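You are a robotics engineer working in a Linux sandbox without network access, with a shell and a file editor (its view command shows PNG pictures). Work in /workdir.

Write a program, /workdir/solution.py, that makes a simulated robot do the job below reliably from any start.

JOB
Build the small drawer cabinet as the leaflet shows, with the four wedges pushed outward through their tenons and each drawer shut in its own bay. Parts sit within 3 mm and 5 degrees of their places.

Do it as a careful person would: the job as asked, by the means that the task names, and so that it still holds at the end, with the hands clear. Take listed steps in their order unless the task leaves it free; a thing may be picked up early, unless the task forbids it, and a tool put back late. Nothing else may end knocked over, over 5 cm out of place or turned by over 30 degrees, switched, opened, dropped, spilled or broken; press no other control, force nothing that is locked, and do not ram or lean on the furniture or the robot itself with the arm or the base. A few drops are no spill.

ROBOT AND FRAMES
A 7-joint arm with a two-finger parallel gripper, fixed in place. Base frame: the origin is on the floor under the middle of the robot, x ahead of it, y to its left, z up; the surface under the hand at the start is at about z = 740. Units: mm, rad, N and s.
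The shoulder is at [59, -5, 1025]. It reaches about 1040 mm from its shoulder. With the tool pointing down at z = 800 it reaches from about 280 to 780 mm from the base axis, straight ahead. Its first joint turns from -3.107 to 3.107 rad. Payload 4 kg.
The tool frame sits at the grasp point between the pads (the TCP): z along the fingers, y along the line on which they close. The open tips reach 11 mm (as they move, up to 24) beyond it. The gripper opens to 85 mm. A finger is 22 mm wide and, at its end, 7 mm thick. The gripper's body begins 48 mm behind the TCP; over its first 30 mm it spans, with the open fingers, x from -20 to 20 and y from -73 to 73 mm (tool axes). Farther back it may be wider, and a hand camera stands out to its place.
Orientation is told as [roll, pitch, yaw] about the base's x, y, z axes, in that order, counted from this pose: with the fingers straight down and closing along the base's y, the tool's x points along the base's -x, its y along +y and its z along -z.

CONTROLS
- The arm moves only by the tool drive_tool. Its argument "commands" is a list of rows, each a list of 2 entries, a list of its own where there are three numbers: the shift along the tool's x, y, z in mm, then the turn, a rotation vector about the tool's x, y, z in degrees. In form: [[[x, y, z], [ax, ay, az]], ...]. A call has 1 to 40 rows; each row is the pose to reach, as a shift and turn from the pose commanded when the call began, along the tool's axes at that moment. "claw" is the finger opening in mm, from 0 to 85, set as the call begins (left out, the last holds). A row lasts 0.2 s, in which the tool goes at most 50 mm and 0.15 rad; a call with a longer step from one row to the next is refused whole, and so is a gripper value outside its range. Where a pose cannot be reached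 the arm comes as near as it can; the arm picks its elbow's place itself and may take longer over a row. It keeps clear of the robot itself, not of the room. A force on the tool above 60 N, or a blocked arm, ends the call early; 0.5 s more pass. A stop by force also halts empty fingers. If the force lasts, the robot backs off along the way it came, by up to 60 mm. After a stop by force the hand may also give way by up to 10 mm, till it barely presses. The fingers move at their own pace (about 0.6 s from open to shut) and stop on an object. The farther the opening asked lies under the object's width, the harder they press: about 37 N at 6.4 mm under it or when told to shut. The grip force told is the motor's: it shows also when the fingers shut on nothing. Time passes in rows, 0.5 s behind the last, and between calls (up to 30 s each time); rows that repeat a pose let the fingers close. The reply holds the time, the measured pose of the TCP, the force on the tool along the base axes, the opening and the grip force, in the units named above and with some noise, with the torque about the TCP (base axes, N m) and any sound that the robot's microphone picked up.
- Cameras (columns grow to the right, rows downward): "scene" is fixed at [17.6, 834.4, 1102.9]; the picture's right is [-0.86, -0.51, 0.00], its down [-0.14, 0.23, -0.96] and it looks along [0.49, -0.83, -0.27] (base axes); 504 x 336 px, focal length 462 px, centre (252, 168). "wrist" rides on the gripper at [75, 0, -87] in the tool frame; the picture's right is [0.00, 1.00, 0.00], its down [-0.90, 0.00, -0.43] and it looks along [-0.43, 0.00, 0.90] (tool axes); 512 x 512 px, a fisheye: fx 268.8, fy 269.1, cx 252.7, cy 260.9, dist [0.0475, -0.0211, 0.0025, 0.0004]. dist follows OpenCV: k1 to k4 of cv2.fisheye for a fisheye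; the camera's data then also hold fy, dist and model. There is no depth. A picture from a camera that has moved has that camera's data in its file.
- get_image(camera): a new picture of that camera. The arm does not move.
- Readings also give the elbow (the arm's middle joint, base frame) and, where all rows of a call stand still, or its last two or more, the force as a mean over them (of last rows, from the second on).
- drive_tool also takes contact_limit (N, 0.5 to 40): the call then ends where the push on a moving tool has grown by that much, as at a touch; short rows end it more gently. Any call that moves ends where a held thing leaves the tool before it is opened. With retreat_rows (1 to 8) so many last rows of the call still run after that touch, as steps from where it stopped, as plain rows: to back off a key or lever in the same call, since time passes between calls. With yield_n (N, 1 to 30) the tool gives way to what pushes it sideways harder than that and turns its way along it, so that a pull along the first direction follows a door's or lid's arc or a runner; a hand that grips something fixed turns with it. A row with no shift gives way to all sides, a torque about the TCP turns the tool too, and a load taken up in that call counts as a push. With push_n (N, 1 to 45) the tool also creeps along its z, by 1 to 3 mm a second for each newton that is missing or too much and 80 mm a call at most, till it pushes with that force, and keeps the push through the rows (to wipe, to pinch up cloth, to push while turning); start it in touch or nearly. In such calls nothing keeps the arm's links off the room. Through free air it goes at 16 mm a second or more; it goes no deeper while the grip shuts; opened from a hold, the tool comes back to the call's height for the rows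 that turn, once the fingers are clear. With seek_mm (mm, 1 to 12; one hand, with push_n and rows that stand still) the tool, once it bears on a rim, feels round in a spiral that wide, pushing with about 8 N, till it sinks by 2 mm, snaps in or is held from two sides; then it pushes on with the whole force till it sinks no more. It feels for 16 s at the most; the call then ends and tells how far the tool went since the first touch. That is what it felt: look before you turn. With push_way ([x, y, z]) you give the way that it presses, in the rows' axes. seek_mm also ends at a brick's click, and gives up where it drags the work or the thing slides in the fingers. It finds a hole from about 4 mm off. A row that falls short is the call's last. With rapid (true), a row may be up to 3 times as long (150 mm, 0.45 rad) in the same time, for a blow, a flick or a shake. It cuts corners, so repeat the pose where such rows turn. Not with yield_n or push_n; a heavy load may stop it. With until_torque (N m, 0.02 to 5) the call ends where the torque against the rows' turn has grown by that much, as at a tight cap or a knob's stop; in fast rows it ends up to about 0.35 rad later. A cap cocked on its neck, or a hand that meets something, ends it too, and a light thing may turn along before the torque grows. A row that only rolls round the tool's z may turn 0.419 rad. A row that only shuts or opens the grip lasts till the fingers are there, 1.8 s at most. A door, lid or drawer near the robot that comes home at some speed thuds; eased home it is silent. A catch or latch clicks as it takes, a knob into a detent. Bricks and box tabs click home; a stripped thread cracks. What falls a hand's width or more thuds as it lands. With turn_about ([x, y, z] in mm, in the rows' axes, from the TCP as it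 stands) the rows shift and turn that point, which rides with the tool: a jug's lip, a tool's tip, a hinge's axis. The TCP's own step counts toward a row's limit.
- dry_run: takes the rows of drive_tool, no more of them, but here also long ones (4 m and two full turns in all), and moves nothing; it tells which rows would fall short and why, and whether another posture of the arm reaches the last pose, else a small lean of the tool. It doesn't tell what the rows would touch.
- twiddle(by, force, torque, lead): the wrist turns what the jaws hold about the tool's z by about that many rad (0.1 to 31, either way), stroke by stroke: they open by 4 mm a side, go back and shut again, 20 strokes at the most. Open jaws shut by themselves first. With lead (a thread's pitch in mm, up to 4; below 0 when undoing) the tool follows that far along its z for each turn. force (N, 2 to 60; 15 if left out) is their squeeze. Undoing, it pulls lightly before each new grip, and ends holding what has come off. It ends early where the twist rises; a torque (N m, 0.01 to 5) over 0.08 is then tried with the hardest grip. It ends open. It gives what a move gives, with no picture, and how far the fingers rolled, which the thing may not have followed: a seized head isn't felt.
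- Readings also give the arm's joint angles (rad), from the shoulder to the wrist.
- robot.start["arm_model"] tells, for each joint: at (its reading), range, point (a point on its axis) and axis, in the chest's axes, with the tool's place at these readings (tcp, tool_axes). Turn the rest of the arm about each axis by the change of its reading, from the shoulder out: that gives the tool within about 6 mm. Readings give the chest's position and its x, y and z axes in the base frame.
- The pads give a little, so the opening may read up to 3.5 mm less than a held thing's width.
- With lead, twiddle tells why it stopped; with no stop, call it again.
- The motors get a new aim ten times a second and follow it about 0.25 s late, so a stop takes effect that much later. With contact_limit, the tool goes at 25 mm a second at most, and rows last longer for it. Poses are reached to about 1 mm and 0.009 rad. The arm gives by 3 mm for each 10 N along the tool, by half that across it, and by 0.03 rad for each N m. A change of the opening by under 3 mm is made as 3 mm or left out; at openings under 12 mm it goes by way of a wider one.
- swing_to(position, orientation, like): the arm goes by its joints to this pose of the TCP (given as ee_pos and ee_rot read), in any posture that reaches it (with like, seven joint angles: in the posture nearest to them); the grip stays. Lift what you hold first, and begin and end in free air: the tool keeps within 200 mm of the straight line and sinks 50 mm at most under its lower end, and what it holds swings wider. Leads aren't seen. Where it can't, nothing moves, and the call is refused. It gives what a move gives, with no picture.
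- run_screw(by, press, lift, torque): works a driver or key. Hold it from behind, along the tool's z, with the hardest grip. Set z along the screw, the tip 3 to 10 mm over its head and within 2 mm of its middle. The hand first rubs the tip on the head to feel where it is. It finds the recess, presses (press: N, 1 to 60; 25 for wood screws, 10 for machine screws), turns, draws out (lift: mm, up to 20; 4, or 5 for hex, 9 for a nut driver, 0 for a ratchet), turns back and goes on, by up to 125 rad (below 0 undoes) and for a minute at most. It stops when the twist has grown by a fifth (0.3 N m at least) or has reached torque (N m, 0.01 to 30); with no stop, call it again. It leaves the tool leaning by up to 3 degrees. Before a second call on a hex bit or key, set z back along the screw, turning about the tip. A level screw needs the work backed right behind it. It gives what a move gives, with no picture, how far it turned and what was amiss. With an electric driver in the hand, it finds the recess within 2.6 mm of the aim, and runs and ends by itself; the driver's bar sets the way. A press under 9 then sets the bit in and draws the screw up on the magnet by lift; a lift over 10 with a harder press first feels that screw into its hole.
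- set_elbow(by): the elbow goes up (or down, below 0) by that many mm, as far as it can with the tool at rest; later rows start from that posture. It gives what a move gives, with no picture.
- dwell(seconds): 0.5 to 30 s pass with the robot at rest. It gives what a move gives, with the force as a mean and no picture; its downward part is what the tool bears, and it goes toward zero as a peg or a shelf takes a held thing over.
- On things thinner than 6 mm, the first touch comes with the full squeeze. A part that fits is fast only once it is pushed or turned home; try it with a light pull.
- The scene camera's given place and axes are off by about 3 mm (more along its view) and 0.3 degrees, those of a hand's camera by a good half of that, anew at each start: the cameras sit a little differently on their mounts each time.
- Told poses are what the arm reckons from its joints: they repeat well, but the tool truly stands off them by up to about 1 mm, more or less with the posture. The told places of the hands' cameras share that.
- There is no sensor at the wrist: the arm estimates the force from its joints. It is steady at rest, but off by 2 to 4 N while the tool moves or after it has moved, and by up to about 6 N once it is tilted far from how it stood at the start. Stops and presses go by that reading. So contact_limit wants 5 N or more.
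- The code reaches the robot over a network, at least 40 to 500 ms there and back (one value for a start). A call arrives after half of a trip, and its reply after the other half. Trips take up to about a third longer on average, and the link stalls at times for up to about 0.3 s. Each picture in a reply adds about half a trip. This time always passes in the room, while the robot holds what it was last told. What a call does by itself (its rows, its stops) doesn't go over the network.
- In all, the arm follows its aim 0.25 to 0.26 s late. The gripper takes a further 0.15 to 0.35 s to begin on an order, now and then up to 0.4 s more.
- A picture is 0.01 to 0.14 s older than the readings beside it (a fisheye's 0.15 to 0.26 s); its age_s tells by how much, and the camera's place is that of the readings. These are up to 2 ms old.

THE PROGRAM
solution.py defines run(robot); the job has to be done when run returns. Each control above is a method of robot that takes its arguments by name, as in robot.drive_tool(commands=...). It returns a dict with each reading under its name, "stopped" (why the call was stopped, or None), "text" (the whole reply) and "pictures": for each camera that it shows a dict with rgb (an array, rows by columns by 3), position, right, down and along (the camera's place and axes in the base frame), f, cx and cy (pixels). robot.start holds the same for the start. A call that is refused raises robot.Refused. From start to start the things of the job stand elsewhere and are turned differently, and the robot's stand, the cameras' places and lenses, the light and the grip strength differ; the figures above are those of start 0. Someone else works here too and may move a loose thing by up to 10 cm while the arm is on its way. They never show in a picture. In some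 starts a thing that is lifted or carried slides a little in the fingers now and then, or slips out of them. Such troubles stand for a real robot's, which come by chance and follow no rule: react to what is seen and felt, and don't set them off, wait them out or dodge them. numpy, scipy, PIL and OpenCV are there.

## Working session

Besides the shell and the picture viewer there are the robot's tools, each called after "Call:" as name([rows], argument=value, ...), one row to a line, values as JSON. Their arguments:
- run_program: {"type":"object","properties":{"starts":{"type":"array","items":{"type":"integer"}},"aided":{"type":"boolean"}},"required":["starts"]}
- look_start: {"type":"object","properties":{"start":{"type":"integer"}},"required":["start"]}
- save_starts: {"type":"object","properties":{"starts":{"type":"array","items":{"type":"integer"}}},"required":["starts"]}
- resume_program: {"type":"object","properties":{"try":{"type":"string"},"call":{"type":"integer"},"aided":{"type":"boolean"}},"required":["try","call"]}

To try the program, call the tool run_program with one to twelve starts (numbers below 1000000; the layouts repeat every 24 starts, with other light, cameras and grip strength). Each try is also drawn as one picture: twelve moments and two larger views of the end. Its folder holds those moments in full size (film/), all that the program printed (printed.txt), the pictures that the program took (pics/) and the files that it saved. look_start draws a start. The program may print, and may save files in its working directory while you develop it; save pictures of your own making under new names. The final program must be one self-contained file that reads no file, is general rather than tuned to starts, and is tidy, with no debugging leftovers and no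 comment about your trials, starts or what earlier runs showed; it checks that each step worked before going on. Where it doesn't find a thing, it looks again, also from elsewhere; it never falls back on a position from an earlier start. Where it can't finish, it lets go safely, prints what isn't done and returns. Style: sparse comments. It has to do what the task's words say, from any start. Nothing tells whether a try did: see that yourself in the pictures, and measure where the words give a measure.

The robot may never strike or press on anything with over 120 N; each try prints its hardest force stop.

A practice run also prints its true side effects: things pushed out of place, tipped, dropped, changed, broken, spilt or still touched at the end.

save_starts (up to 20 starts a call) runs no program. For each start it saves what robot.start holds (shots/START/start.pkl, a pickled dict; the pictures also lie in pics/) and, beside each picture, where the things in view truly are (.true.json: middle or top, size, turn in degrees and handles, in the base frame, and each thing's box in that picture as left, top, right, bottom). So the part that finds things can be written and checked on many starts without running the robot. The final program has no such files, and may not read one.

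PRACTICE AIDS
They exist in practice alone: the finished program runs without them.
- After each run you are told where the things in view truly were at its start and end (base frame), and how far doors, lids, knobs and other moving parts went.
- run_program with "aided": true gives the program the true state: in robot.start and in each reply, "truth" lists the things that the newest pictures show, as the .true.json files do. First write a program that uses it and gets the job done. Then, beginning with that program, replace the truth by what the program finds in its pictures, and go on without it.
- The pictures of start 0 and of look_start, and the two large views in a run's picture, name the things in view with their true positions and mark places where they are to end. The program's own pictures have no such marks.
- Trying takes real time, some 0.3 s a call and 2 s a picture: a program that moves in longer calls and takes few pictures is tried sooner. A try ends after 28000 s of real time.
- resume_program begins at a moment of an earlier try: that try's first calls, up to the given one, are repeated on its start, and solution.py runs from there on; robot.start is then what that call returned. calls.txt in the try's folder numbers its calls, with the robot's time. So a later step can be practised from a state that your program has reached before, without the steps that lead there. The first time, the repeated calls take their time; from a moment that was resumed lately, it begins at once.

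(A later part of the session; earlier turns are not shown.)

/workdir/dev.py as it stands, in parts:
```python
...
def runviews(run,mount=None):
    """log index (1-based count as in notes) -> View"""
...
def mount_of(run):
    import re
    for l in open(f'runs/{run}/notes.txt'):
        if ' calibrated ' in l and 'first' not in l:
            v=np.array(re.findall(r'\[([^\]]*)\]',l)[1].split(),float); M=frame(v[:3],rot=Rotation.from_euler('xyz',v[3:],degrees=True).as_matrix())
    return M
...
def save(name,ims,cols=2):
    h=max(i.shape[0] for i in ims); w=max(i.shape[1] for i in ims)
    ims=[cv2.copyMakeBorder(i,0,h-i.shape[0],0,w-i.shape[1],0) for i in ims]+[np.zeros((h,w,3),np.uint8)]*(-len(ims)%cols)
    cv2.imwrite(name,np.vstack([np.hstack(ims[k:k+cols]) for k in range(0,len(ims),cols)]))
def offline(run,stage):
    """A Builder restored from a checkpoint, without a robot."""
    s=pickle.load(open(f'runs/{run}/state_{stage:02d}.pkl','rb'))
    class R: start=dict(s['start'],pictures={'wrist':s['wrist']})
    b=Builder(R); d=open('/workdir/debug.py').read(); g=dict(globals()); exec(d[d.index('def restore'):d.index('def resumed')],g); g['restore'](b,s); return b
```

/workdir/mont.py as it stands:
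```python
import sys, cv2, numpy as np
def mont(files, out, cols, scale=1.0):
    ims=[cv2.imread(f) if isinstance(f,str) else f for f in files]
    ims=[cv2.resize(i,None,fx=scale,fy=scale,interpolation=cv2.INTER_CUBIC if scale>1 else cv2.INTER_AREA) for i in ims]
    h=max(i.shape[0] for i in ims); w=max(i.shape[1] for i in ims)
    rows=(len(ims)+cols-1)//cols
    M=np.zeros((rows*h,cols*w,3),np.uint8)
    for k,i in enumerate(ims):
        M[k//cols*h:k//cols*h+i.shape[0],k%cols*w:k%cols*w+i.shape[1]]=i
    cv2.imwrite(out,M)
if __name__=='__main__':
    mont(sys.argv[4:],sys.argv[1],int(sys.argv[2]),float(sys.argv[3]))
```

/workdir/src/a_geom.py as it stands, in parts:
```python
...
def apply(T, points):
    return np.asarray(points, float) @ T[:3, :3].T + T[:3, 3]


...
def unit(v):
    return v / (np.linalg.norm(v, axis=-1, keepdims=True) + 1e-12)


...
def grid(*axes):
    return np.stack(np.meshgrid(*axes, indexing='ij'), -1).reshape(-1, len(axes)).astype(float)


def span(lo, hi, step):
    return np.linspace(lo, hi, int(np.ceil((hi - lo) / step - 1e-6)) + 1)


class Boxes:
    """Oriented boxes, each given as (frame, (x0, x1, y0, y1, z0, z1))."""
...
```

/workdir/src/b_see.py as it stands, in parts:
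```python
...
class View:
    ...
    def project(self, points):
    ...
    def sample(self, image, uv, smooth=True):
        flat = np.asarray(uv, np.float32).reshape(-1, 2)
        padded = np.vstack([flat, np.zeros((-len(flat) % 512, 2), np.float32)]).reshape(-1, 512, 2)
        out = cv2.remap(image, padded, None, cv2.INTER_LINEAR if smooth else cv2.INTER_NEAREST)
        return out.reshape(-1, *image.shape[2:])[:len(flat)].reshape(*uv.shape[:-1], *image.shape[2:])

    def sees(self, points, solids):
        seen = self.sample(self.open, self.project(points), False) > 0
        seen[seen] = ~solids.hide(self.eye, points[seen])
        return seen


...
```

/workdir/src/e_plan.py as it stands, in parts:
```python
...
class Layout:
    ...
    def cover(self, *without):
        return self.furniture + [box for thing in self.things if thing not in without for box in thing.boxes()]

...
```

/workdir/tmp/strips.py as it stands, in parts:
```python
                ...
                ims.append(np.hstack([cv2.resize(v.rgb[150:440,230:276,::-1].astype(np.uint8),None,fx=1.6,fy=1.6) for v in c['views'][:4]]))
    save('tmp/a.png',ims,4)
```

```bash
cd /workdir && cat debug.py dev.py; cat ev.py fin.py mv.py tr.py; ls; ls runs | tail -40; ls tmp
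```

```text
# ---------------------------------------------------------------- debugging
import pickle, time, traceback
np.set_printoptions(precision=2, suppress=True, linewidth=200)
REC = None
def pose(T): return np.r_[T[:3, 3], np.degrees(Rotation.from_matrix(T[:3, :3]).as_euler('xyz'))]
def note(*a):
    if REC is not None:
        s = '[%d %.0f] ' % (len(REC.log), max([d.get('clock', 0) for _, _, d in REC.log[-6:]])) + ' '.join(str(x) for x in a)
        REC.notes.append(s)
        if REC.echo: print(s)
class Recorder:
    def __init__(s, robot, echo=False):
        s.robot, s.start, s.Refused, s.log, s.notes, s.echo = robot, robot.start, robot.Refused, [], [], echo
        s.keep('start', {}, robot.start)
    def keep(s, name, kw, d):
        e = dict(d); e['pictures'] = {c: {k: v for k, v in p.items() if k != 'rgb'} for c, p in (d.get('pictures') or {}).items()}
        s.log.append((name, kw, e))
    def __getattr__(s, name):
        def call(**kw):
            try: d = getattr(s.robot, name)(**kw)
            except s.Refused as e:
                s.log.append((name, kw, {'refused': str(e)})); note('REFUSED', e); raise
            s.keep(name, kw, d); return d
        return call
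    def truth(s):
        return [d['truth'] for _, _, d in s.log if 'truth' in d]
plain_run = run
def run(robot):
    global REC
    REC = Recorder(robot)
    if STATE is not None: REC.start = dict(STATE['start'], pictures={'wrist': STATE['wrist']})
    t = time.time(); c = time.process_time()
    try: plain_run(REC)
    except Exception: note(traceback.format_exc()); print(traceback.format_exc()[-150:])
    finally:
        note('wall %.0f cpu %.0f' % (time.time() - t, time.process_time() - c))
        pickle.dump(REC.log, open('log.pkl', 'wb')); open('notes.txt', 'w').write('\n'.join(REC.notes) + '\n')
LIMIT = 99
NAMES = {'plinth': ('cabinet plinth', 12), 'left side': ('left cabinet side', 86.5), 'right side': ('right cabinet side', 86.5), 'back': ('white back panel', 75.5), 'divider': ('brown divider', 24.5),
         'shelf': ('lipped shelf', 11.5), 'top': ('crested top board', 29), 'wedge': ('dark wedge', 8), **{d: (d, 20) for d in DRAWERS}}
def versus(thing, T=None):
    if REC is None or not REC.truth(): return ''
    T = thing.T if T is None else T; name, z = NAMES[thing.kind]; c = apply(T, (0, -8 if thing.kind in DRAWERS else 0, z))
    ts = [t for t in REC.truth()[-1] if t['name'] == name]
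    if not ts: return ''
    t = min(ts, key=lambda t: np.linalg.norm(c - t['centre']))
    if np.linalg.norm(c - t['centre']) > 30: return 'true?'
    return 'err %s %.0f tilt %s' % (np.round(c - t['centre'], 1), np.degrees(wrap(np.radians(yaw_of(T) + 90 * (thing.kind == 'wedge') - t['yaw']))), t['tilt'])
STATE = None
def checkpoint(b):
    L = b.layout
    plain = {k: v for k, v in vars(b).items() if k not in ('arm', 'chain', 'layout', 'finder', 'held', 'hold', 'grip', 'origin', 'gripped', 'feet', 'placed', 'view')}
    state = dict(wrist={k: v for k, v in REC.start['pictures']['wrist'].items() if k != 'rgb'}, start={k: v for k, v in REC.start.items() if k not in ('pictures', 'truth')} if STATE is None else STATE['start'], aim=b.arm.aim, mount=b.arm.mount, hand_eye=b.arm.hand_eye, finder=vars(b.finder),
                 room=L.room, walls=L.walls, furniture=L.furniture, things=[(t is L.cabinet, {k: v for k, v in vars(t).items() if k != 'shape'}) for t in L.things], plain=plain,
                 q=b.arm.q, gap=b.arm.gap, tool=b.arm.tool)
    calls = sum('refused' not in d for _, _, d in REC.log) - 1
    pickle.dump(state, open('state_%02d.pkl' % b.done, 'wb')); note('CHECKPOINT', b.done, 'calls', calls)
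    return b.done >= LIMIT
def restore(b, s):
    b.arm.aim, b.arm.hand_eye, b.arm.q, b.arm.gap, b.arm.tool = s['aim'], s['hand_eye'], s['q'], s['gap'], s['tool']; b.arm.mount[:] = s['mount']
    b.finder = Finder.__new__(Finder); vars(b.finder).update(s['finder']); vars(b).update(s['plain'])
    L = b.layout; L.room, L.walls, L.furniture, L.things = s['room'], s['walls'], s['furniture'], []
    for is_cabinet, d in s['things']:
        t = Thing(d['kind'], d['T']); vars(t).update(d); L.things.append(t)
        if is_cabinet: L.cabinet, t.shape = t, STAGES[b.done]
def resumed(b):
    if STATE is None: return False
    restore(b, STATE); return True
import glob, json, os, pickle, sys, time
src=''.join(open(f).read() for f in sorted(glob.glob('/workdir/src/*.py')))
exec(compile(src,'src','exec'),globals())
np.set_printoptions(precision=2,suppress=True,linewidth=170)
from mont import mont
from lib0 import loadpic
CAM=frame((75,0,-87),rot=np.array([[0,1,0],[-0.9015,0,-0.4328],[-0.4328,0,0.9015]]).T)
def oldview(f,gap,mount):
    p=loadpic(f); ax=np.array([p[k] for k in('right','down','along')]).T
    return View(p,CAM,gap,mount)
def draw(v,items,scale=2,crop=None,others=(),gain=1.0):
    rgb=255*(v.rgb/255)**(1/gain)
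    im=cv2.resize(np.clip(rgb,0,255).astype(np.uint8)[:,:,::-1],None,fx=scale,fy=scale,interpolation=cv2.INTER_CUBIC).copy()
    cs,_=cv2.findContours(v.open,cv2.RETR_LIST,cv2.CHAIN_APPROX_NONE)
    cv2.drawContours(im,[c*scale for c in cs],-1,(255,0,0),1)
    alluv=[]
    for shape,T in items:
        e=Edges(v,shape,T,list(others),4)
        if not e.count: continue
        o,w=e.match(1.0); alluv.append(e.uv)
        for uv,ww in zip(e.uv,w):
            cv2.circle(im,tuple(((uv+0.5)*scale-0.5).round().astype(int).tolist()),1,(0,255,0) if ww>0.4 else (0,0,255),-1)
    if crop and alluv:
        u=np.vstack(alluv); c=(u.min(0)+u.max(0))/2; c=np.clip(c,crop/2,512-crop/2); x0,y0=((c-crop/2)*scale).astype(int)
        im=im[y0:y0+crop*scale,x0:x0+crop*scale]
    return im
def pose(T): return np.r_[T[:3,3],np.degrees(Rotation.from_matrix(T[:3,:3]).as_euler('xyz'))]
def orth(view,o,u,v,ur,vr,S=6,tick=10,gain=1.0):
    o,u,v=[np.array(a,float) for a in (o,u,v)]
    U,V=np.meshgrid(np.arange(ur[0]*S,ur[1]*S)/S,np.arange(vr[0]*S,vr[1]*S)/S)
    uv=view.project(o+U[...,None]*u+V[...,None]*v).astype(np.float32)
    im=cv2.remap(view.rgb[:,:,::-1],uv[...,0],uv[...,1],cv2.INTER_CUBIC)
    im=np.clip(255*(np.clip(im,0,255)/255.)**(1/gain),0,255).astype(np.uint8).copy()
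    for a in range(int(np.ceil(ur[0]/tick))*tick,int(ur[1]),tick):
        x=int((a-ur[0])*S); cv2.putText(im,str(a),(x-10,12),0,0.4,(255,255,0),1)
        for b in range(int(np.ceil(vr[0]/tick))*tick,int(vr[1]),tick):
            y=int((b-vr[0])*S); cv2.drawMarker(im,(x,y),(255,0,255),0,5,1)
    for b in range(int(np.ceil(vr[0]/tick))*tick,int(vr[1]),tick):
        cv2.putText(im,str(b),(0,int((b-vr[0])*S)+4),0,0.4,(255,255,0),1)
    return im
KIND={'cabinet plinth':('plinth',0),'left cabinet side':('left side',24),'right cabinet side':('right side',24),'white back panel':('back',6),'brown divider':('divider',10),'lipped shelf':('shelf',0),'crested top board':('top',0),'dark wedge':('wedge',0),'blue drawer':('blue drawer',0),'red drawer':('red drawer',0),'yellow drawer':('yellow drawer',0)}
def truth_pose(t):
    kind,z=KIND[t['name']]; T=frame(t['centre'][:2]+[TABLE+z],t['yaw']-(90 if kind=='wedge' else 0))
    if kind in DRAWERS: T=T@frame((0,8,0))
    return kind,T
def truths(lists):
    out=[]
    for l in lists:
        for t in l:
            if t['name'] not in KIND: continue
            k,T=truth_pose(t)
            if not any(k==k2 and apart(T,T2)[0]<8 for k2,T2 in out): out.append((k,T))
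    return out
def survey(run):
    L=pickle.load(open(f'runs/{run}/log.pkl','rb')); fs=sorted(glob.glob(f'runs/{run}/pics/*_wrist.png'))[1:]
    mount=np.eye(4); return [View(loadpic(f),HAND_EYE,0,mount) for f in fs], truths([d['truth'] for _,_,d in L if 'truth' in d]), L
def shape_of(k): return SHAPES[k]
def note(*a): print(*a)
def versus(*a): return ''
def runviews(run,mount=None):
    """log index (1-based count as in notes) -> View"""
    L=pickle.load(open(f'runs/{run}/log.pkl','rb')); fs=sorted(glob.glob(f'runs/{run}/pics/*_wrist.png'))
    mount=np.eye(4) if mount is None else mount; gap=85; out={}; metas=[(f,json.load(open(f[:-4]+'.json'))) for f in fs]
    for i,(n,kw,d) in enumerate(L):
        gap=d.get('finger_gap',gap)
        if n=='get_image' and 'wrist' in d.get('pictures',{}):
            p=d['pictures']['wrist']; k=min(range(len(metas)),key=lambda k:np.abs(np.array(metas[k][1]['position'])-p['position']).sum()+abs(int(os.path.basename(metas[k][0])[:3])-i)*1e-3)
            q=dict(p); q['rgb']=cv2.imread(metas[k][0])[:,:,::-1]; v=View(q,HAND_EYE,gap,mount); v.truth=d.get('truth'); v.file=metas[k][0]; out[i+1]=v
    return out,L
def mount_of(run):
    import re
    for l in open(f'runs/{run}/notes.txt'):
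        if ' calibrated ' in l and 'first' not in l:
            v=np.array(re.findall(r'\[([^\]]*)\]',l)[1].split(),float); M=frame(v[:3],rot=Rotation.from_euler('xyz',v[3:],degrees=True).as_matrix())
    return M
def P(*v): return frame(v[:3],rot=Rotation.from_euler('xyz',v[3:],degrees=True).as_matrix())
def save(name,ims,cols=2):
    h=max(i.shape[0] for i in ims); w=max(i.shape[1] for i in ims)
    ims=[cv2.copyMakeBorder(i,0,h-i.shape[0],0,w-i.shape[1],0) for i in ims]+[np.zeros((h,w,3),np.uint8)]*(-len(ims)%cols)
    cv2.imwrite(name,np.vstack([np.hstack(ims[k:k+cols]) for k in range(0,len(ims),cols)]))
def offline(run,stage):
    """A Builder restored from a checkpoint, without a robot."""
    s=pickle.load(open(f'runs/{run}/state_{stage:02d}.pkl','rb'))
    class R: start=dict(s['start'],pictures={'wrist':s['wrist']})
    b=Builder(R); d=open('/workdir/debug.py').read(); g=dict(globals()); exec(d[d.index('def restore'):d.index('def resumed')],g); g['restore'](b,s); return b
"""Events in aided runs: things moved from afar, and slides in the fingers."""
from dev import *
for run in sys.argv[1:]:
    run=os.path.basename(run); L=pickle.load(open(f'runs/{run}/log.pkl','rb')); known=[]; tool=None; held=None; carries=0; out=[]
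    for i,(n,kw,d) in enumerate(L):
        if 'ee_pos' in d: last,tool=tool,frame(d['ee_pos'],rot=Rotation.from_euler('xyz',d['ee_rot']).as_matrix()@READ_ZERO)
        ts=[t for t in d.get('truth',[]) if t['name'] in KIND]
        if 'ee_pos' not in d: continue
        if 'left the tool' in str(d.get('stopped')): out.append(f"OUT {held and held[0]} call {i+1} carry {carries} z {tool[2,3]:.0f}"); held=None
        if kw.get('claw')==0 and len(kw['commands'])==1 and d['finger_gap']>2:
            t=min(ts,key=lambda t:np.linalg.norm(t['centre']-tool[:3,3])); held=[t['name'],apply(inv(tool),t['centre']),t['tilt'],i]; carries+=1
        elif 'claw' in kw and held: held=None
        elif held:
            c=[t for t in ts if t['name']==held[0]]
            if c:
                t=min(c,key=lambda t:np.linalg.norm(apply(inv(tool),t['centre'])-held[1])); p=apply(inv(tool),t['centre'])
                if np.linalg.norm(p-held[1])>2.2 and np.linalg.norm(p-held[1])<40 or (t['tilt']-held[2])>1.5:
                    out.append(f"slide {held[0]} call {i+1} carry {carries} +{i-held[3]} {'touch' if 'contact_limit' in kw else ''} {np.round(p-held[1],1)} tilt {held[2]}>{t['tilt']}"); held[1],held[2]=p,t['tilt']
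    print(run,carries,'carries',*out,sep='\n   ' if out else ' ')
"""Where the placed parts truly ended, in the plinth's frame, against their seats."""
from dev import *
ZC={'left side':86.5,'right side':86.5,'back':75.5,'divider':24.5,'shelf':11.5,'top':29,'wedge':8}
def ends(run):
    L=pickle.load(open(f'runs/{run}/log.pkl','rb')); lists=[d['truth'] for _,_,d in L if 'truth' in d]
    n=max([int(l.split()[3]) for l in open(f'runs/{run}/notes.txt') if 'CHECKPOINT' in l]+[0]); n+=(n==17)
    out={}
    for l in lists:
        pl=[t for t in l if t['name']=='cabinet plinth']
        if not pl: continue
        S=inv(frame(pl[0]['centre'][:2]+[740],pl[0]['yaw']))
        for t in l:
            if t['name'] not in KIND: continue
            k=KIND[t['name']][0]; c=apply(S,t['centre'])
            for s in SEATS[:n]:
                if s.kind==k:
                    d=c-apply(s.T,(0,-8 if k in DRAWERS else 0,ZC.get(k,20)))
                    if np.linalg.norm(d)<18: out[s.index]=(d,t['tilt'])
    return out,n
if __name__=='__main__':
  for run in sys.argv[1:]:
    run=os.path.basename(run); o,n=ends(run)
    print(run,n,' '.join(f"{SEATS[k].name[:8]}:{','.join('%.0f'%x for x in d)}" +(f't{t}' if t>1 else '') for k,(d,t) in sorted(o.items()) if np.linalg.norm(d)>1.4 or t>1),'| unseen',[k for k in range(n) if k not in o])
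"""Calls in which the plinth or a thing that isn't held moved."""
from dev import *
for run in sys.argv[1:]:
    run=os.path.basename(run); L=pickle.load(open(f'runs/{run}/log.pkl','rb')); last=None; out=[]
    for i,(n,kw,d) in enumerate(L):
        p=[t for t in d.get('truth',[]) if t['name']=='cabinet plinth']
        if p:
            now=np.r_[p[0]['centre'],p[0]['yaw']]
            if last is not None and np.abs(now-last).max()>2: out.append(f"{i+1}:{n[:5]}{kw.get('contact_limit','')} {(now-last).astype(int).tolist()}")
            if last is None or np.abs(now-last).max()>2: last=now
    print(run,*out)
"""tr.py run name from to: the true pose of a thing in the tool's frame, call by call."""
from dev import *
run,name,a,b=sys.argv[1:5]; L=pickle.load(open(f'runs/{run}/log.pkl','rb')); tool=None
for i,(n,kw,d) in enumerate(L):
    if 'ee_pos' in d: tool=frame(d['ee_pos'],rot=Rotation.from_euler('xyz',d['ee_rot']).as_matrix()@READ_ZERO)
    if int(a)<=i+1<=int(b) and n!='get_image' and 'ee_pos' in d:
        ts=[t for t in d.get('truth',[]) if name in t['name']]; t=min(ts,key=lambda t:np.linalg.norm(t['centre']-tool[:3,3])) if ts else None
        print(i+1,n[:5],len(kw.get('commands',[])),kw.get('claw',''),kw.get('contact_limit',''),'t%.1f'%d['clock'],np.round(d['ee_pos']),'gap',d['finger_gap'],d['grasp_force'],'F',d['force'],t and (apply(inv(tool),t['centre']).round(1).tolist(),t['centre'],t['yaw'],t['tilt']),(d['stopped'] or '')[:40])
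base0.py
base1.py
build.py
debug.py
dev.py
ed.py
ev.py
fin.py
leaf.py
lib0.py
mk.sh
mont.py
mv.py
nt.sh
pics
r
rs.sh
runs
shots
solution.py
src
start0
tab.py
tmp
tr.py
012_start27
012_start28
012_start29
012_start30
012_start31
012_start32
012_start33
012_start34
012_start35
013_start1
013_start6
014_start1
014_start6
015_start1
015_start2
015_start5
015_start6
016_start1
016_start2
016_start5
016_start6
017_start1
017_start10
017_start11
017_start5
017_start8
017_start9
018_start0
018_start1
018_start3
018_start5
018_start9
022_start0
022_start2
022_start3
022_start5
022_start6
022_start7
022_start8
022_start9
a.png
b.png
c.png
cal.py
cr.py
cs.py
cs2.py
cs3.py
det.py
e1.py
e2.py
e3.py
ends.py
feas.py
fu.py
g.py
g2.py
gr.py
he.py
held.py
ikm.py
k.py
kn.py
lay.py
leaf.png
lf.py
m1.py
mount0.npy
o.png
o1
o2
o2.txt
pads.py
sh.py
slip.py
src_017
src_018
st.py
strips.py
survey_run.py
t.py
t1.py
t2.py
v.py
z.png
z.py
```

```bash
cd /workdir && ls runs/022_start0 runs/022_start0/film | head -60; ls runs/*.png 2>/dev/null | tail; cat tmp/lay.py | head -40; for r in runs/022*; do echo $r; grep -E 'TROUBLE|no route|REFUSED|SLID|REDO|wall' $r/notes.txt | cut -c1-150 | head -12; done
```

```text
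runs/022_start0:
calls.txt
film
film.png
log.pkl
notes.txt
pics
printed.txt
solution.py
state_00.pkl
state_01.pkl
state_02.pkl
state_03.pkl
state_04.pkl
state_05.pkl
state_06.pkl
state_07.pkl
state_08.pkl
state_09.pkl
state_10.pkl
state_11.pkl
state_12.pkl
state_13.pkl
state_14.pkl

runs/022_start0/film:
00_0s.png
01_42s.png
02_67s.png
03_133s.png
04_189s.png
05_242s.png
06_341s.png
07_423s.png
08_591s.png
09_808s.png
10_898s.png
11_1013s.png
from dev import *
def note(*a): pass
import dev; dev.note=note
def layout(n):
    st=pickle.load(open(f'shots/{n}/start.pkl','rb')); lists=[]
    for f in glob.glob(f'shots/{n}/**/*.true.json',recursive=True):
        d=json.load(open(f)); lists.append(d if isinstance(d,list) else d['things'])
    for r in glob.glob(f'runs/012_start{n+24}/log.pkl'): lists+=[d['truth'] for _,_,d in pickle.load(open(r,'rb')) if 'truth' in d]
    tr=truths(lists); W=Layout(Chain(st))
    ls=[T for k,T in tr if k=='left side']; F=ls[0]@frame((117,0,-24)); W.furnish(F)
    W.things=[Thing(k,F@T,racked=True) for k,T in RACKED]+[Thing(k,T) for k,T in tr if k not in dict(RACKED)]
    W.cabinet=[t for t in W.things if t.kind=='plinth'][0]
    return st,W
if __name__=='__main__':
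  for n in range(24):
    st,W=layout(n); c=W.cabinet
    if abs(wrap(np.radians(yaw_of(c.T)-yaw_of(W.room))))>2: c.T=c.T@frame(yaw=180)
    pieces=[(SHAPES['plinth'],frame())]; o=[]; t0=time.time()
    for seat in SEATS:
        cand=[t for t in W.things if t.kind==seat.kind]
        so=W.seat_options(c.T,seat,Boxes(W.boxes(*cand)))
        ps=[(W.plans(t,seat),t) for t in cand]; ps.sort(key=lambda p:p[0][0][0] if p[0] else 99)
        if not so: o.append(seat.kind[:2]+':SEAT')
        elif not ps: o.append(seat.kind[:2]+':-')
        elif not ps[0][0]: o.append(seat.kind[:2]+':PICK')
        else: p,g,turn=ps[0][0][0]; o.append('%s:%.1f/%d'%(seat.kind[:2],p,round(np.degrees(tool_state(g.T)[4]))))
        if ps: W.things.remove(ps[0][1])
        pieces.append((SHAPES[seat.kind],seat.T)); c.shape=joined(pieces)
    print(n,'r%d'%W.chain.polar(c.T[:3,3])[0],' '.join(o))
runs/022_start0
[404 867] no route [475.25 430.86 816.22 180.    24.    86.47] [-2.25 -0.76 -2.97  1.5  -0.15  0.9  -0.41]
[404 867] TROUBLE the arm finds no way ~~~~~~~^^^^^^^^^^^^^^^^^^^^^^^^^^^^^^^^^^^^^^^^^^^^^^^^^^^^^^^^^^^^^^^^^^^^^^^^
[416 908] no route [ 359.37  -85.14  803.6  -180.     24.   -140.04] [-2.13 -1.23 -2.58  0.56 -0.23  1.73  0.78]
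[417 915] TROUBLE the arm finds no way ~~~~~~~^^^^^^^^^^^^^^^^^^^^^^^^^^^^^^^^^^^^^^^^^^^^^^^^^^^^^^^^^^^^^
[436 967] no route [ 359.11  -85.84  803.6   180.     24.   -140.  ] [-2.16 -1.22 -2.75  0.56 -0.09  1.72  0.73]
[436 967] TROUBLE the arm finds no way ~~~~~~~^^^^^^^^^^^^^^^^^^^^^^^^^^^^^^^^^^^^^^^^^^^^^^^^^^^^^^^^^^^^^
[449 1013] no route [475.31 434.11 816.22 180.    24.    86.28] [-2.35 -0.74 -3.04  1.53 -0.09  0.88  0.12]
[449 1013] TROUBLE the arm finds no way ~~~~~~~^^^^^^^^^^^^^^^^^^^^^^^^^^^^^^^^^^^^^^^^^^^^^^^^^^^^^^^^^^^^^^^^^^^^^^^^
[449 1013] wall 1054 cpu 178
runs/022_start2
[75 171] TROUBLE the cabinet is not where it was ~~~~~~~~~~~~~~~~^^^^^^^^^^^
[95 213] SLID
[97 216] TROUBLE the back has slid in the fingers ~~~~~~~~~~~^^^^^^^^^^^^^^^^^^^^^^^^^^^^^^^^^^^^
[98 219] no route [596.11 384.91 912.5  178.74  14.9  134.52] [0.77 0.92 0.09 0.82 0.2  1.36 1.59]
[100 227] wall 226 cpu 20
runs/022_start3
[57 117] wall 128 cpu 19
runs/022_start5
[200 428] TROUBLE the top has moved ~~~~~~~~~^^^^^^^^^^^^^
[308 642] TROUBLE there is no way to bring the wedge nearer ~~~~~~~~~~^^^^^^^^^^^^^^^^^^^
[314 660] TROUBLE there is no way to bring the wedge nearer ~~~~~~~~~~^^^^^^^^^^^^^^^^^^^
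[321 680] TROUBLE there is no way to bring the wedge nearer ~~~~~~~~~~^^^^^^^^^^^^^^^^^^^
[328 690] TROUBLE there is no way to bring the wedge nearer ~~~~~~~~~~^^^^^^^^^^^^^^^^^^^
[335 701] TROUBLE there is no way to bring the wedge nearer ~~~~~~~~~~^^^^^^^^^^^^^^^^^^^
[335 701] wall 703 cpu 56
runs/022_start6
[94 199] TROUBLE no view of the divider view = self.watch(thing, 250, earlier, side=cabinet.T[:3, :3] @ side)
[165 364] TROUBLE the shelf has slipped out ~~~~~~~~~~~~~~~^^
[165 364] wall 378 cpu 50
runs/022_start7
[171 352] TROUBLE the shelf has moved ~~~~~~~~~^^^^^^^^^^^^^
[296 625] no route [514.15 304.6  811.   180.   -52.   135.12] [ 1.57  0.47 -0.53  2.19  0.96  1.39 -2.78]
[298 628] REFUSED it found no way there; nothing moved
[407 883] REDO
[455 986] no route [  82.34  441.25  816.22 -180.     24.   -131.93] [ 1.47  0.3  -0.03  2.06 -0.05  0.4  -3.02]
[510 1084] wall 1285 cpu 159
runs/022_start8
[28 76] TROUBLE the arm was stopped on its way ~~~~~~~~~~^^^^^^^^^^^^^^^^^^
[28 76] wall 100 cpu 26
runs/022_start9
[98 206] REDO
[100 211] TROUBLE something is in the way of the divider ~~~~~~~~~^^^^^^^^^^^^^
[108 236] REDO
[111 244] TROUBLE something is in the way of the divider ~~~~~~~~~^^^^^^^^^^^^^
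[119 266] REDO
[121 272] TROUBLE something is in the way of the divider ~~~~~~~~~^^^^^^^^^^^^^
[128 290] REDO
[130 294] TROUBLE something is in the way of the divider ~~~~~~~~~^^^^^^^^^^^^^
[137 312] REDO
[139 318] TROUBLE something is in the way of the divider ~~~~~~~~~^^^^^^^^^^^^^
[139 318] wall 324 cpu 41
```

View /workdir/start0/pics/000_scene.png

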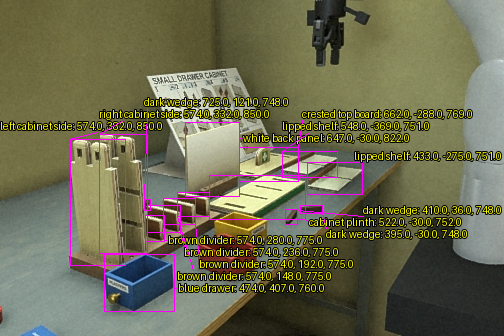

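View /workdir/runs/022_start7/film.png

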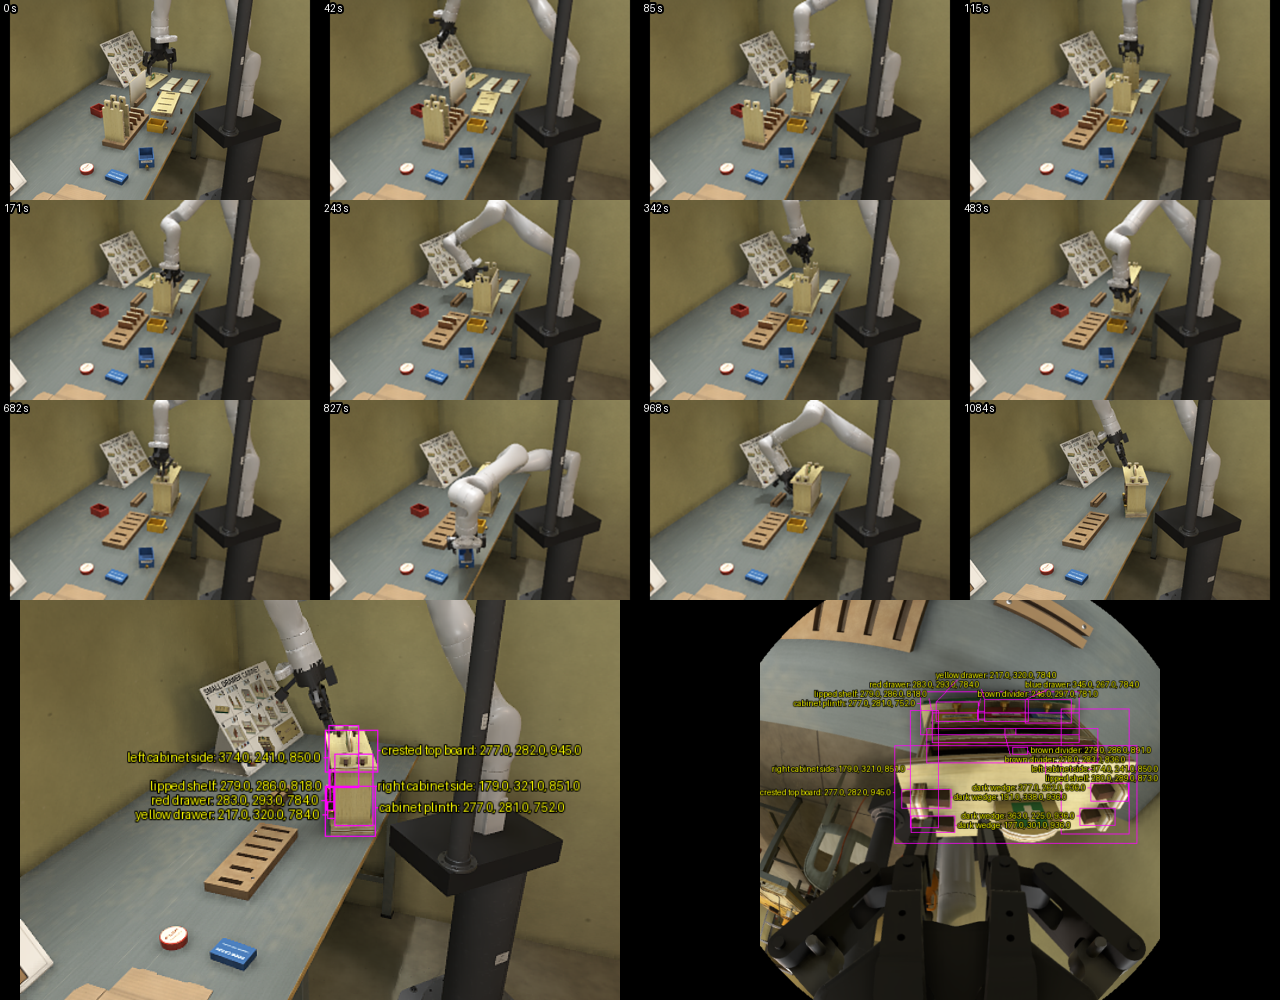

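```bash
cd /workdir && ./r ev.py runs/01[3-8]* runs/022* | grep -v 'slide white' | cut -c1-130; cat runs/022_start6/printed.txt | tail -5; ls runs | head -30 | tr '\n' ' '
```

```text
013_start1 0 carries
013_start6
   1
   carries
   slide right cabinet side call 35 carry 1 +5  [0.1 0.  0.5] tilt 0>7
014_start1
   6
   carries
   slide brown divider call 90 carry 4 +4  [ 1.  -0.4 -0.2] tilt 1>5
   slide brown divider call 107 carry 5 +4  [ 0.8 -0.  -0.2] tilt 1>5
   slide lipped shelf call 127 carry 6 +7 touch [ 4.2  2.  -0.9] tilt 0>2
014_start6
   6
   carries
   slide brown divider call 100 carry 5 +2  [-1.  -0.1  1.1] tilt 0>2
   slide brown divider call 104 carry 5 +6  [-0.3  0.5  0.7] tilt 2>4
015_start1
   3
   carries
015_start2 0 carries
015_start5 3 carries
015_start6
   7
   carries
   slide left cabinet side call 49 carry 2 +2  [-0.4 -0.7  4.3] tilt 0>0
016_start1
   10
   carries
   slide brown divider call 98 carry 4 +17 touch [-0.  -0.6  0.6] tilt 0>2
   slide brown divider call 120 carry 5 +7 touch [ 0.4  0.1 -0.2] tilt 0>2
016_start2
   4
   carries
   slide brown divider call 89 carry 4 +2  [-1.5 -0.4  2.1] tilt 0>4
   slide brown divider call 99 carry 4 +12 touch [-0.2  0.6  0.5] tilt 4>6
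016_start5 10 carries
016_start6
   7
   carries
   OUT brown divider call 134 carry 7 z 1029
017_start1
   15
   carries
   slide dark wedge call 255 carry 14 +6  [-1.5 -1.7  0.4] tilt 0>0
017_start10
   4
   carries
017_start11 6 carries
017_start5
   3
   carries
017_start8
   4
   carries
   slide dark wedge call 33 carry 1 +4  [ 2.2 -0.2  1.1] tilt 0>0
   slide right cabinet side call 44 carry 2 +2  [ 0.5 -0.3  3.3] tilt 0>0
017_start9
   15
   carries
   slide dark wedge call 203 carry 11 +2  [-0.7  1.1  1.9] tilt 0>2
   slide dark wedge call 226 carry 12 +2  [-0.3  0.6  2.7] tilt 0>3
018_start0
   2
   carries
   slide dark wedge call 52 carry 1 +2  [-0.2  2.2 -0.1] tilt 1>1
018_start1
   24
   carries
   slide dark wedge call 230 carry 11 +2  [-2.8 -0.3 -0.8] tilt 1>1
   slide dark wedge call 255 carry 13 +2  [ 2.3 -0.3 -0.9] tilt 0>0
018_start3 0 carries
018_start5
   9
   carries
018_start9
   7
   carries
022_start0
   24
   carries
   slide lipped shelf call 234 carry 11 +9 touch [-0.2  2.4  0.3] tilt 0>0
022_start2
   4
   carries
022_start3 0 carries
022_start5
   16
   carries
   slide brown divider call 89 carry 4 +7 touch [ 0.6 -0.6 -0.9] tilt 0>4
022_start6
   8
   carries
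   slide right cabinet side call 28 carry 1 +2  [-0.1 -0.8  7.1] tilt 0>0
   OUT lipped shelf call 165 carry 8 z 835
022_start7
   24
   carries
   slide lipped shelf call 137 carry 6 +3  [-2.1  0.6 -0.6] tilt 0>0
   slide lipped shelf call 190 carry 8 +8 touch [-2.1  0.5  0.7] tilt 0>1
   slide red drawer call 423 carry 22 +2  [-2.5 -0.6 -0.1] tilt 0>0
022_start8
   1
   carries
   OUT dark wedge call 28 carry 1 z 926
022_start9
   4
   carries
   slide brown divider call 86 carry 4 +2  [-1.8  0.4  1.7] tilt 0>3
~~~~~~~~~~~~^^
  File "solution.py", line 1809, in recover
    raise Failure(f'the {thing.kind} has fallen')
<run_path>.Failure: the shelf has fallen

002_start1 004_start0 005_start0 006_start0 007_start0 008_start0 009_start0 009_start2 009_start3 009_start6 010_start0 010_start1 010_start10 010_start11 010_start2 010_start3 010_start4 010_start5 010_start6 010_start7 010_start8 010_start9 011_start7 012_start24 012_start25 012_start26 012_start27 012_start28 012_start29 012_start30 
```

```bash
cd /workdir && ./r tr.py 022_start6 shelf 158 170 | cut -c1-250; ./r tr.py 016_start6 divider 128 140 | cut -c1-250; ./r tr.py 022_start8 wedge 24 30 | cut -c1-250; ./r tr.py 022_start2 back 88 100 | cut -c1-250; grep -n "OUT\|left the tool" runs/*/notes.txt | cut -c1-200
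```

```text
159 drive 13   t354.6 [738.   7. 842.] gap 17.1 0.1 F [1.1, -0.2, -0.3] ([54.5, 1.2, 91.2], [784.0, 36.0, 751.0], -33.0, 0) 
161 drive 12 20.0  t358.0 [754.  13. 814.] gap 20.0 0.1 F [0.1, 0.0, 0.9] ([13.1, -36.0, 63.4], [784.0, 36.0, 751.0], -33.0, 0) 
163 drive 10  12.0 t360.9 [754.  13. 775.] gap 20.0 0.1 F [1.6, -1.1, 1.6] ([13.0, -35.7, 23.9], [784.0, 36.0, 751.0], -33.0, 0) 
164 drive 1 0.0  t362.3 [754.  13. 775.] gap 5.5 19.2 F [0.5, -0.7, 2.1] ([12.4, -36.7, 23.0], [784.0, 37.0, 752.0], -33.0, 0) 
165 drive 9   t364.4 [754.  12. 835.] gap 0.0 16.1 F [3.1, -0.8, -2.1] ([6.6, -31.2, 83.8], [777.0, 35.0, 751.0], -35.0, 0) stopped in row 8: the held thing left th
129 drive 7 22.0  t259.8 [380. 502. 836.] gap 22.0 0.1 F [1.5, -1.0, 0.8] ([-0.3, 0.1, 61.0], [380.0, 502.0, 775.0], -45.0, 0) 
131 drive 11  12.0 t262.9 [380. 501. 792.] gap 22.0 0.1 F [2.1, 0.0, -0.6] ([0.9, -0.4, 17.3], [380.0, 502.0, 775.0], -45.0, 0) 
132 drive 1 0.0  t264.2 [380. 501. 793.] gap 8.7 19.7 F [2.0, 0.0, -0.5] ([0.7, -0.2, 17.6], [380.0, 502.0, 775.0], -45.0, 0) 
133 drive 9   t266.6 [380. 502. 853.] gap 8.7 19.7 F [1.2, -1.2, -1.0] ([0.5, -0.1, 17.6], [380.0, 502.0, 835.0], -45.0, 0) 
134 drive 27   t269.9 [ 417.  424. 1029.] gap 0.0 15.8 F [1.7, -0.7, 0.5] ([35.3, -123.2, 254.0], [349.0, 533.0, 775.0], -45.0, 0) stopped in row 11: the held thing left t
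24 drive 10  12.0 t65.3 [442. 264. 768.] gap 24.0 0.2 F [-1.0, -0.4, 3.4] ([11.6, 0.0, 28.0], [423.0, 253.0, 748.0], -149.0, 0) 
25 drive 1 0.0  t66.5 [442. 265. 769.] gap 10.0 36.8 F [-0.8, 1.6, 2.0] ([12.5, 0.5, 28.7], [422.0, 253.0, 748.0], -149.0, 1) 
26 drive 9   t68.8 [442. 265. 829.] gap 10.0 36.6 F [-1.3, -1.6, 0.8] ([11.5, 0.7, 28.1], [423.0, 254.0, 808.0], -149.0, 1) 
27 set_e 0   t70.0 [442. 265. 829.] gap 10.0 36.7 F [0.6, -1.0, 0.6] ([11.5, 0.5, 28.2], [423.0, 254.0, 808.0], -149.0, 1) 
28 drive 39   t76.5 [411. 214. 926.] gap 0.0 30.1 F [-0.8, -1.3, 0.7] ([-45.8, 147.3, 173.0], [498.0, 93.0, 748.0], -53.0, 0) stopped in row 29: the held thing left t
88 drive 24  12.0 t203.6 [596. 385. 868.] gap 22.0 0.0 F [-1.0, 0.3, 0.6] ([-17.0, 0.3, 51.5], [618.0, 365.0, 822.0], -45.0, 1) 
89 drive 1 0.0  t205.3 [596. 385. 868.] gap 5.9 20.4 F [-0.6, 0.6, 0.6] ([-16.9, 0.2, 51.5], [618.0, 365.0, 822.0], -45.0, 2) 
91 drive 9   t208.2 [596. 386. 928.] gap 5.9 20.3 F [2.0, -0.5, -3.3] ([2.8, 0.0, 88.0], [611.0, 373.0, 842.0], -45.0, 1) 
92 drive 8   t210.6 [ 544.  332. 1049.] gap 5.9 20.7 F [-1.6, 1.2, -2.6] ([2.3, -0.1, 88.6], [558.0, 318.0, 963.0], -45.0, 1) 
94 drive 4   t212.7 [ 538.  322. 1045.] gap 5.9 20.0 F [-0.4, 0.7, -3.2] ([2.9, 0.6, 87.9], [550.0, 311.0, 959.0], -45.0, 1) 
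96 drive 4   t214.8 [ 537.  322. 1046.] gap 5.9 20.4 F [-0.6, 0.6, -3.7] ([2.6, 0.9, 88.4], [550.0, 310.0, 959.0], -45.0, 1) 
97 drive 4   t216.4 [ 546.  331. 1051.] gap 5.9 20.0 F [-1.2, -0.9, -2.2] ([2.6, 1.2, 88.4], [559.0, 320.0, 964.0], -45.0, 1) 
98 drive 8   t218.8 [598. 385. 925.] gap 7.1 21.0 F [-2.0, -0.2, 12.6] ([3.1, -5.8, 83.3], [609.0, 369.0, 844.0], -46.0, 4) 
99 drive 16   t222.8 [ 417.  256. 1168.] gap 5.9 19.7 F [1.4, 1.6, -1.4] ([3.4, 0.0, 84.0], [430.0, 243.0, 1086.0], -45.0, 0) 
100 drive 16   t226.9 [596. 385. 924.] gap 6.5 20.1 F [-3.3, -0.6, 14.7] ([2.7, -2.2, 82.0], [609.0, 372.0, 844.0], -45.0, 1) 
runs/016_start6/notes.txt:144:[134 270] stop stopped in row 11: the held thing left the tool; the commanded pose is now the measured one off 261.4 4.3 [ 1.7 -0.7  0.5] [ 1.16  0.65  0.61  1.08 -0.36  
runs/022_start6/notes.txt:170:[165 364] stop stopped in row 8: the held thing left the tool; the commanded pose is now the measured one off 0.6 0.4 [ 3.1 -0.8 -2.1] [ 0.2   1.19  0.74  0.62 -0.68  1.4
runs/022_start8/notes.txt:41:[28 76] stop stopped in row 29: the held thing left the tool; the commanded pose is now the measured one off 112.2 63.5 [-0.8 -1.3  0.7] [ 0.33  0.31 -0.24  1.94  0.07  0.
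```

```bash
cd /workdir && cp -r src tmp/src_022 && cat > tmp/hue.py <<'E'
from dev import *
import dev; dev.note=lambda *a:None
ims=[]
for run in ['022_start0','022_start2','022_start5','022_start6','022_start7','022_start9','018_start1']:
    b=offline(run,0); V,L=runviews(run,mount_of(run)); Ly=b.layout
    n=[int(l.split()[5]) for l in open(f'runs/{run}/notes.txt') if 'CHECKPOINT 0' in l][0]
    views=[v for k,v in V.items() if k<n+30]
    solids=Boxes(Ly.cover())
    def hue(T,pts,normal):
        out=[]
        for v in views:
            p=apply(T,pts); ok=v.sees(p,solids)&(unit(v.eye-p)@T[:3,:3]@normal>0.3)&(np.linalg.norm(p-v.eye,axis=1)<420)
            if ok.any(): out+=list(v.sample(v.hues,v.project(p[ok]))-b.finder.table)
        return np.median(out,0) if out else None
    d=[t for t in Ly.things if t.kind=='divider']
    print(run,'div top',hue(d[-1].T,grid([0],span(-25,25,5),[49.1]),Z),'face',hue(d[-1].T,grid([4.6],span(-25,25,5),[25,35]),X),'rack',hue(Ly.room,grid(span(-120,120,10),[-46,46],[24.1]),Z),'plinth',hue(Ly.cabinet.T,grid([-70,0,70],[-20,0,20],[24.1]),Z),
      'wedge',hue([t for t in Ly.things if t.kind=='wedge'][0].T,grid([0],[-20,-16,-12],[15.6]),Z))
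    v=min(views,key=lambda v:np.linalg.norm(v.project(d[1].centre)-(256,200))+np.linalg.norm(v.eye-d[1].centre)); ims.append(v.rgb[:384,64:448,::-1].astype(np.uint8))
save('tmp/a.png',ims[:6],3)
E
./r tmp/hue.py; grep -h 'held back' runs/022*/notes.txt runs/018*/notes.txt | awk '{print $5}' | tr '\n' ' '
```

```text
022_start0 div top [0.39 0.12 0.12] face [-0.88  0.47  0.55] rack [-0.05  0.22  0.26] plinth [0.38 0.11 0.29] wedge [-0.65  0.34  0.17]
022_start2 div top [0.57 0.13 0.15] face [-0.64  0.45  0.62] rack [0.12 0.25 0.25] plinth [0.63 0.12 0.3 ] wedge [-0.25  0.25  0.08]
022_start5 div top [0.34 0.08 0.09] face [-0.56  0.3   0.58] rack [0.04 0.22 0.26] plinth [0.46 0.09 0.27] wedge None
022_start6 div top [0.36 0.12 0.14] face [-0.64  0.46  0.64] rack [-0.01  0.24  0.25] plinth [0.57 0.12 0.32] wedge [-0.27  0.29  0.08]
022_start7 div top [0.49 0.12 0.13] face [-0.81  0.45  0.53] rack [0.04 0.23 0.26] plinth [0.46 0.13 0.3 ] wedge [-0.32  0.26  0.12]
022_start9 div top [0.43 0.15 0.15] face [-0.61  0.34  0.63] rack [0.01 0.25 0.26] plinth [0.51 0.14 0.3 ] wedge [-0.37  0.36  0.17]
018_start1 div top [0.42 0.13 0.13] face [-0.9   0.46  0.6 ] rack [-0.04  0.23  0.25] plinth [0.4  0.12 0.3 ] wedge [-0.39  0.27  0.09]
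0.54 0.58 0.56 0.65 0.74 0.68 0.68 0.54 0.74 0.2 0.22 0.7 0.71 0.75 0.52 0.63 0.61 0.6 0.44 0.64 0.56 0.49 0.52 0.63 0.6 0.57 0.56 0.73 0.67 0.66 0.62 0.46 0.52 0.67 0.31 0.66 0.65 0.31 0.21 0.21 0.22 0.28 0.23 0.21 0.19 0.22 0.24 0.22 0.25 0.23 0.24 0.24 0.23 0.26 0.22 0.65 0.63 0.62 0.64 0.68 0.62 0.71 0.6 0.64 0.61 0.69 0.71 0.61 0.59 0.61 0.6 
```

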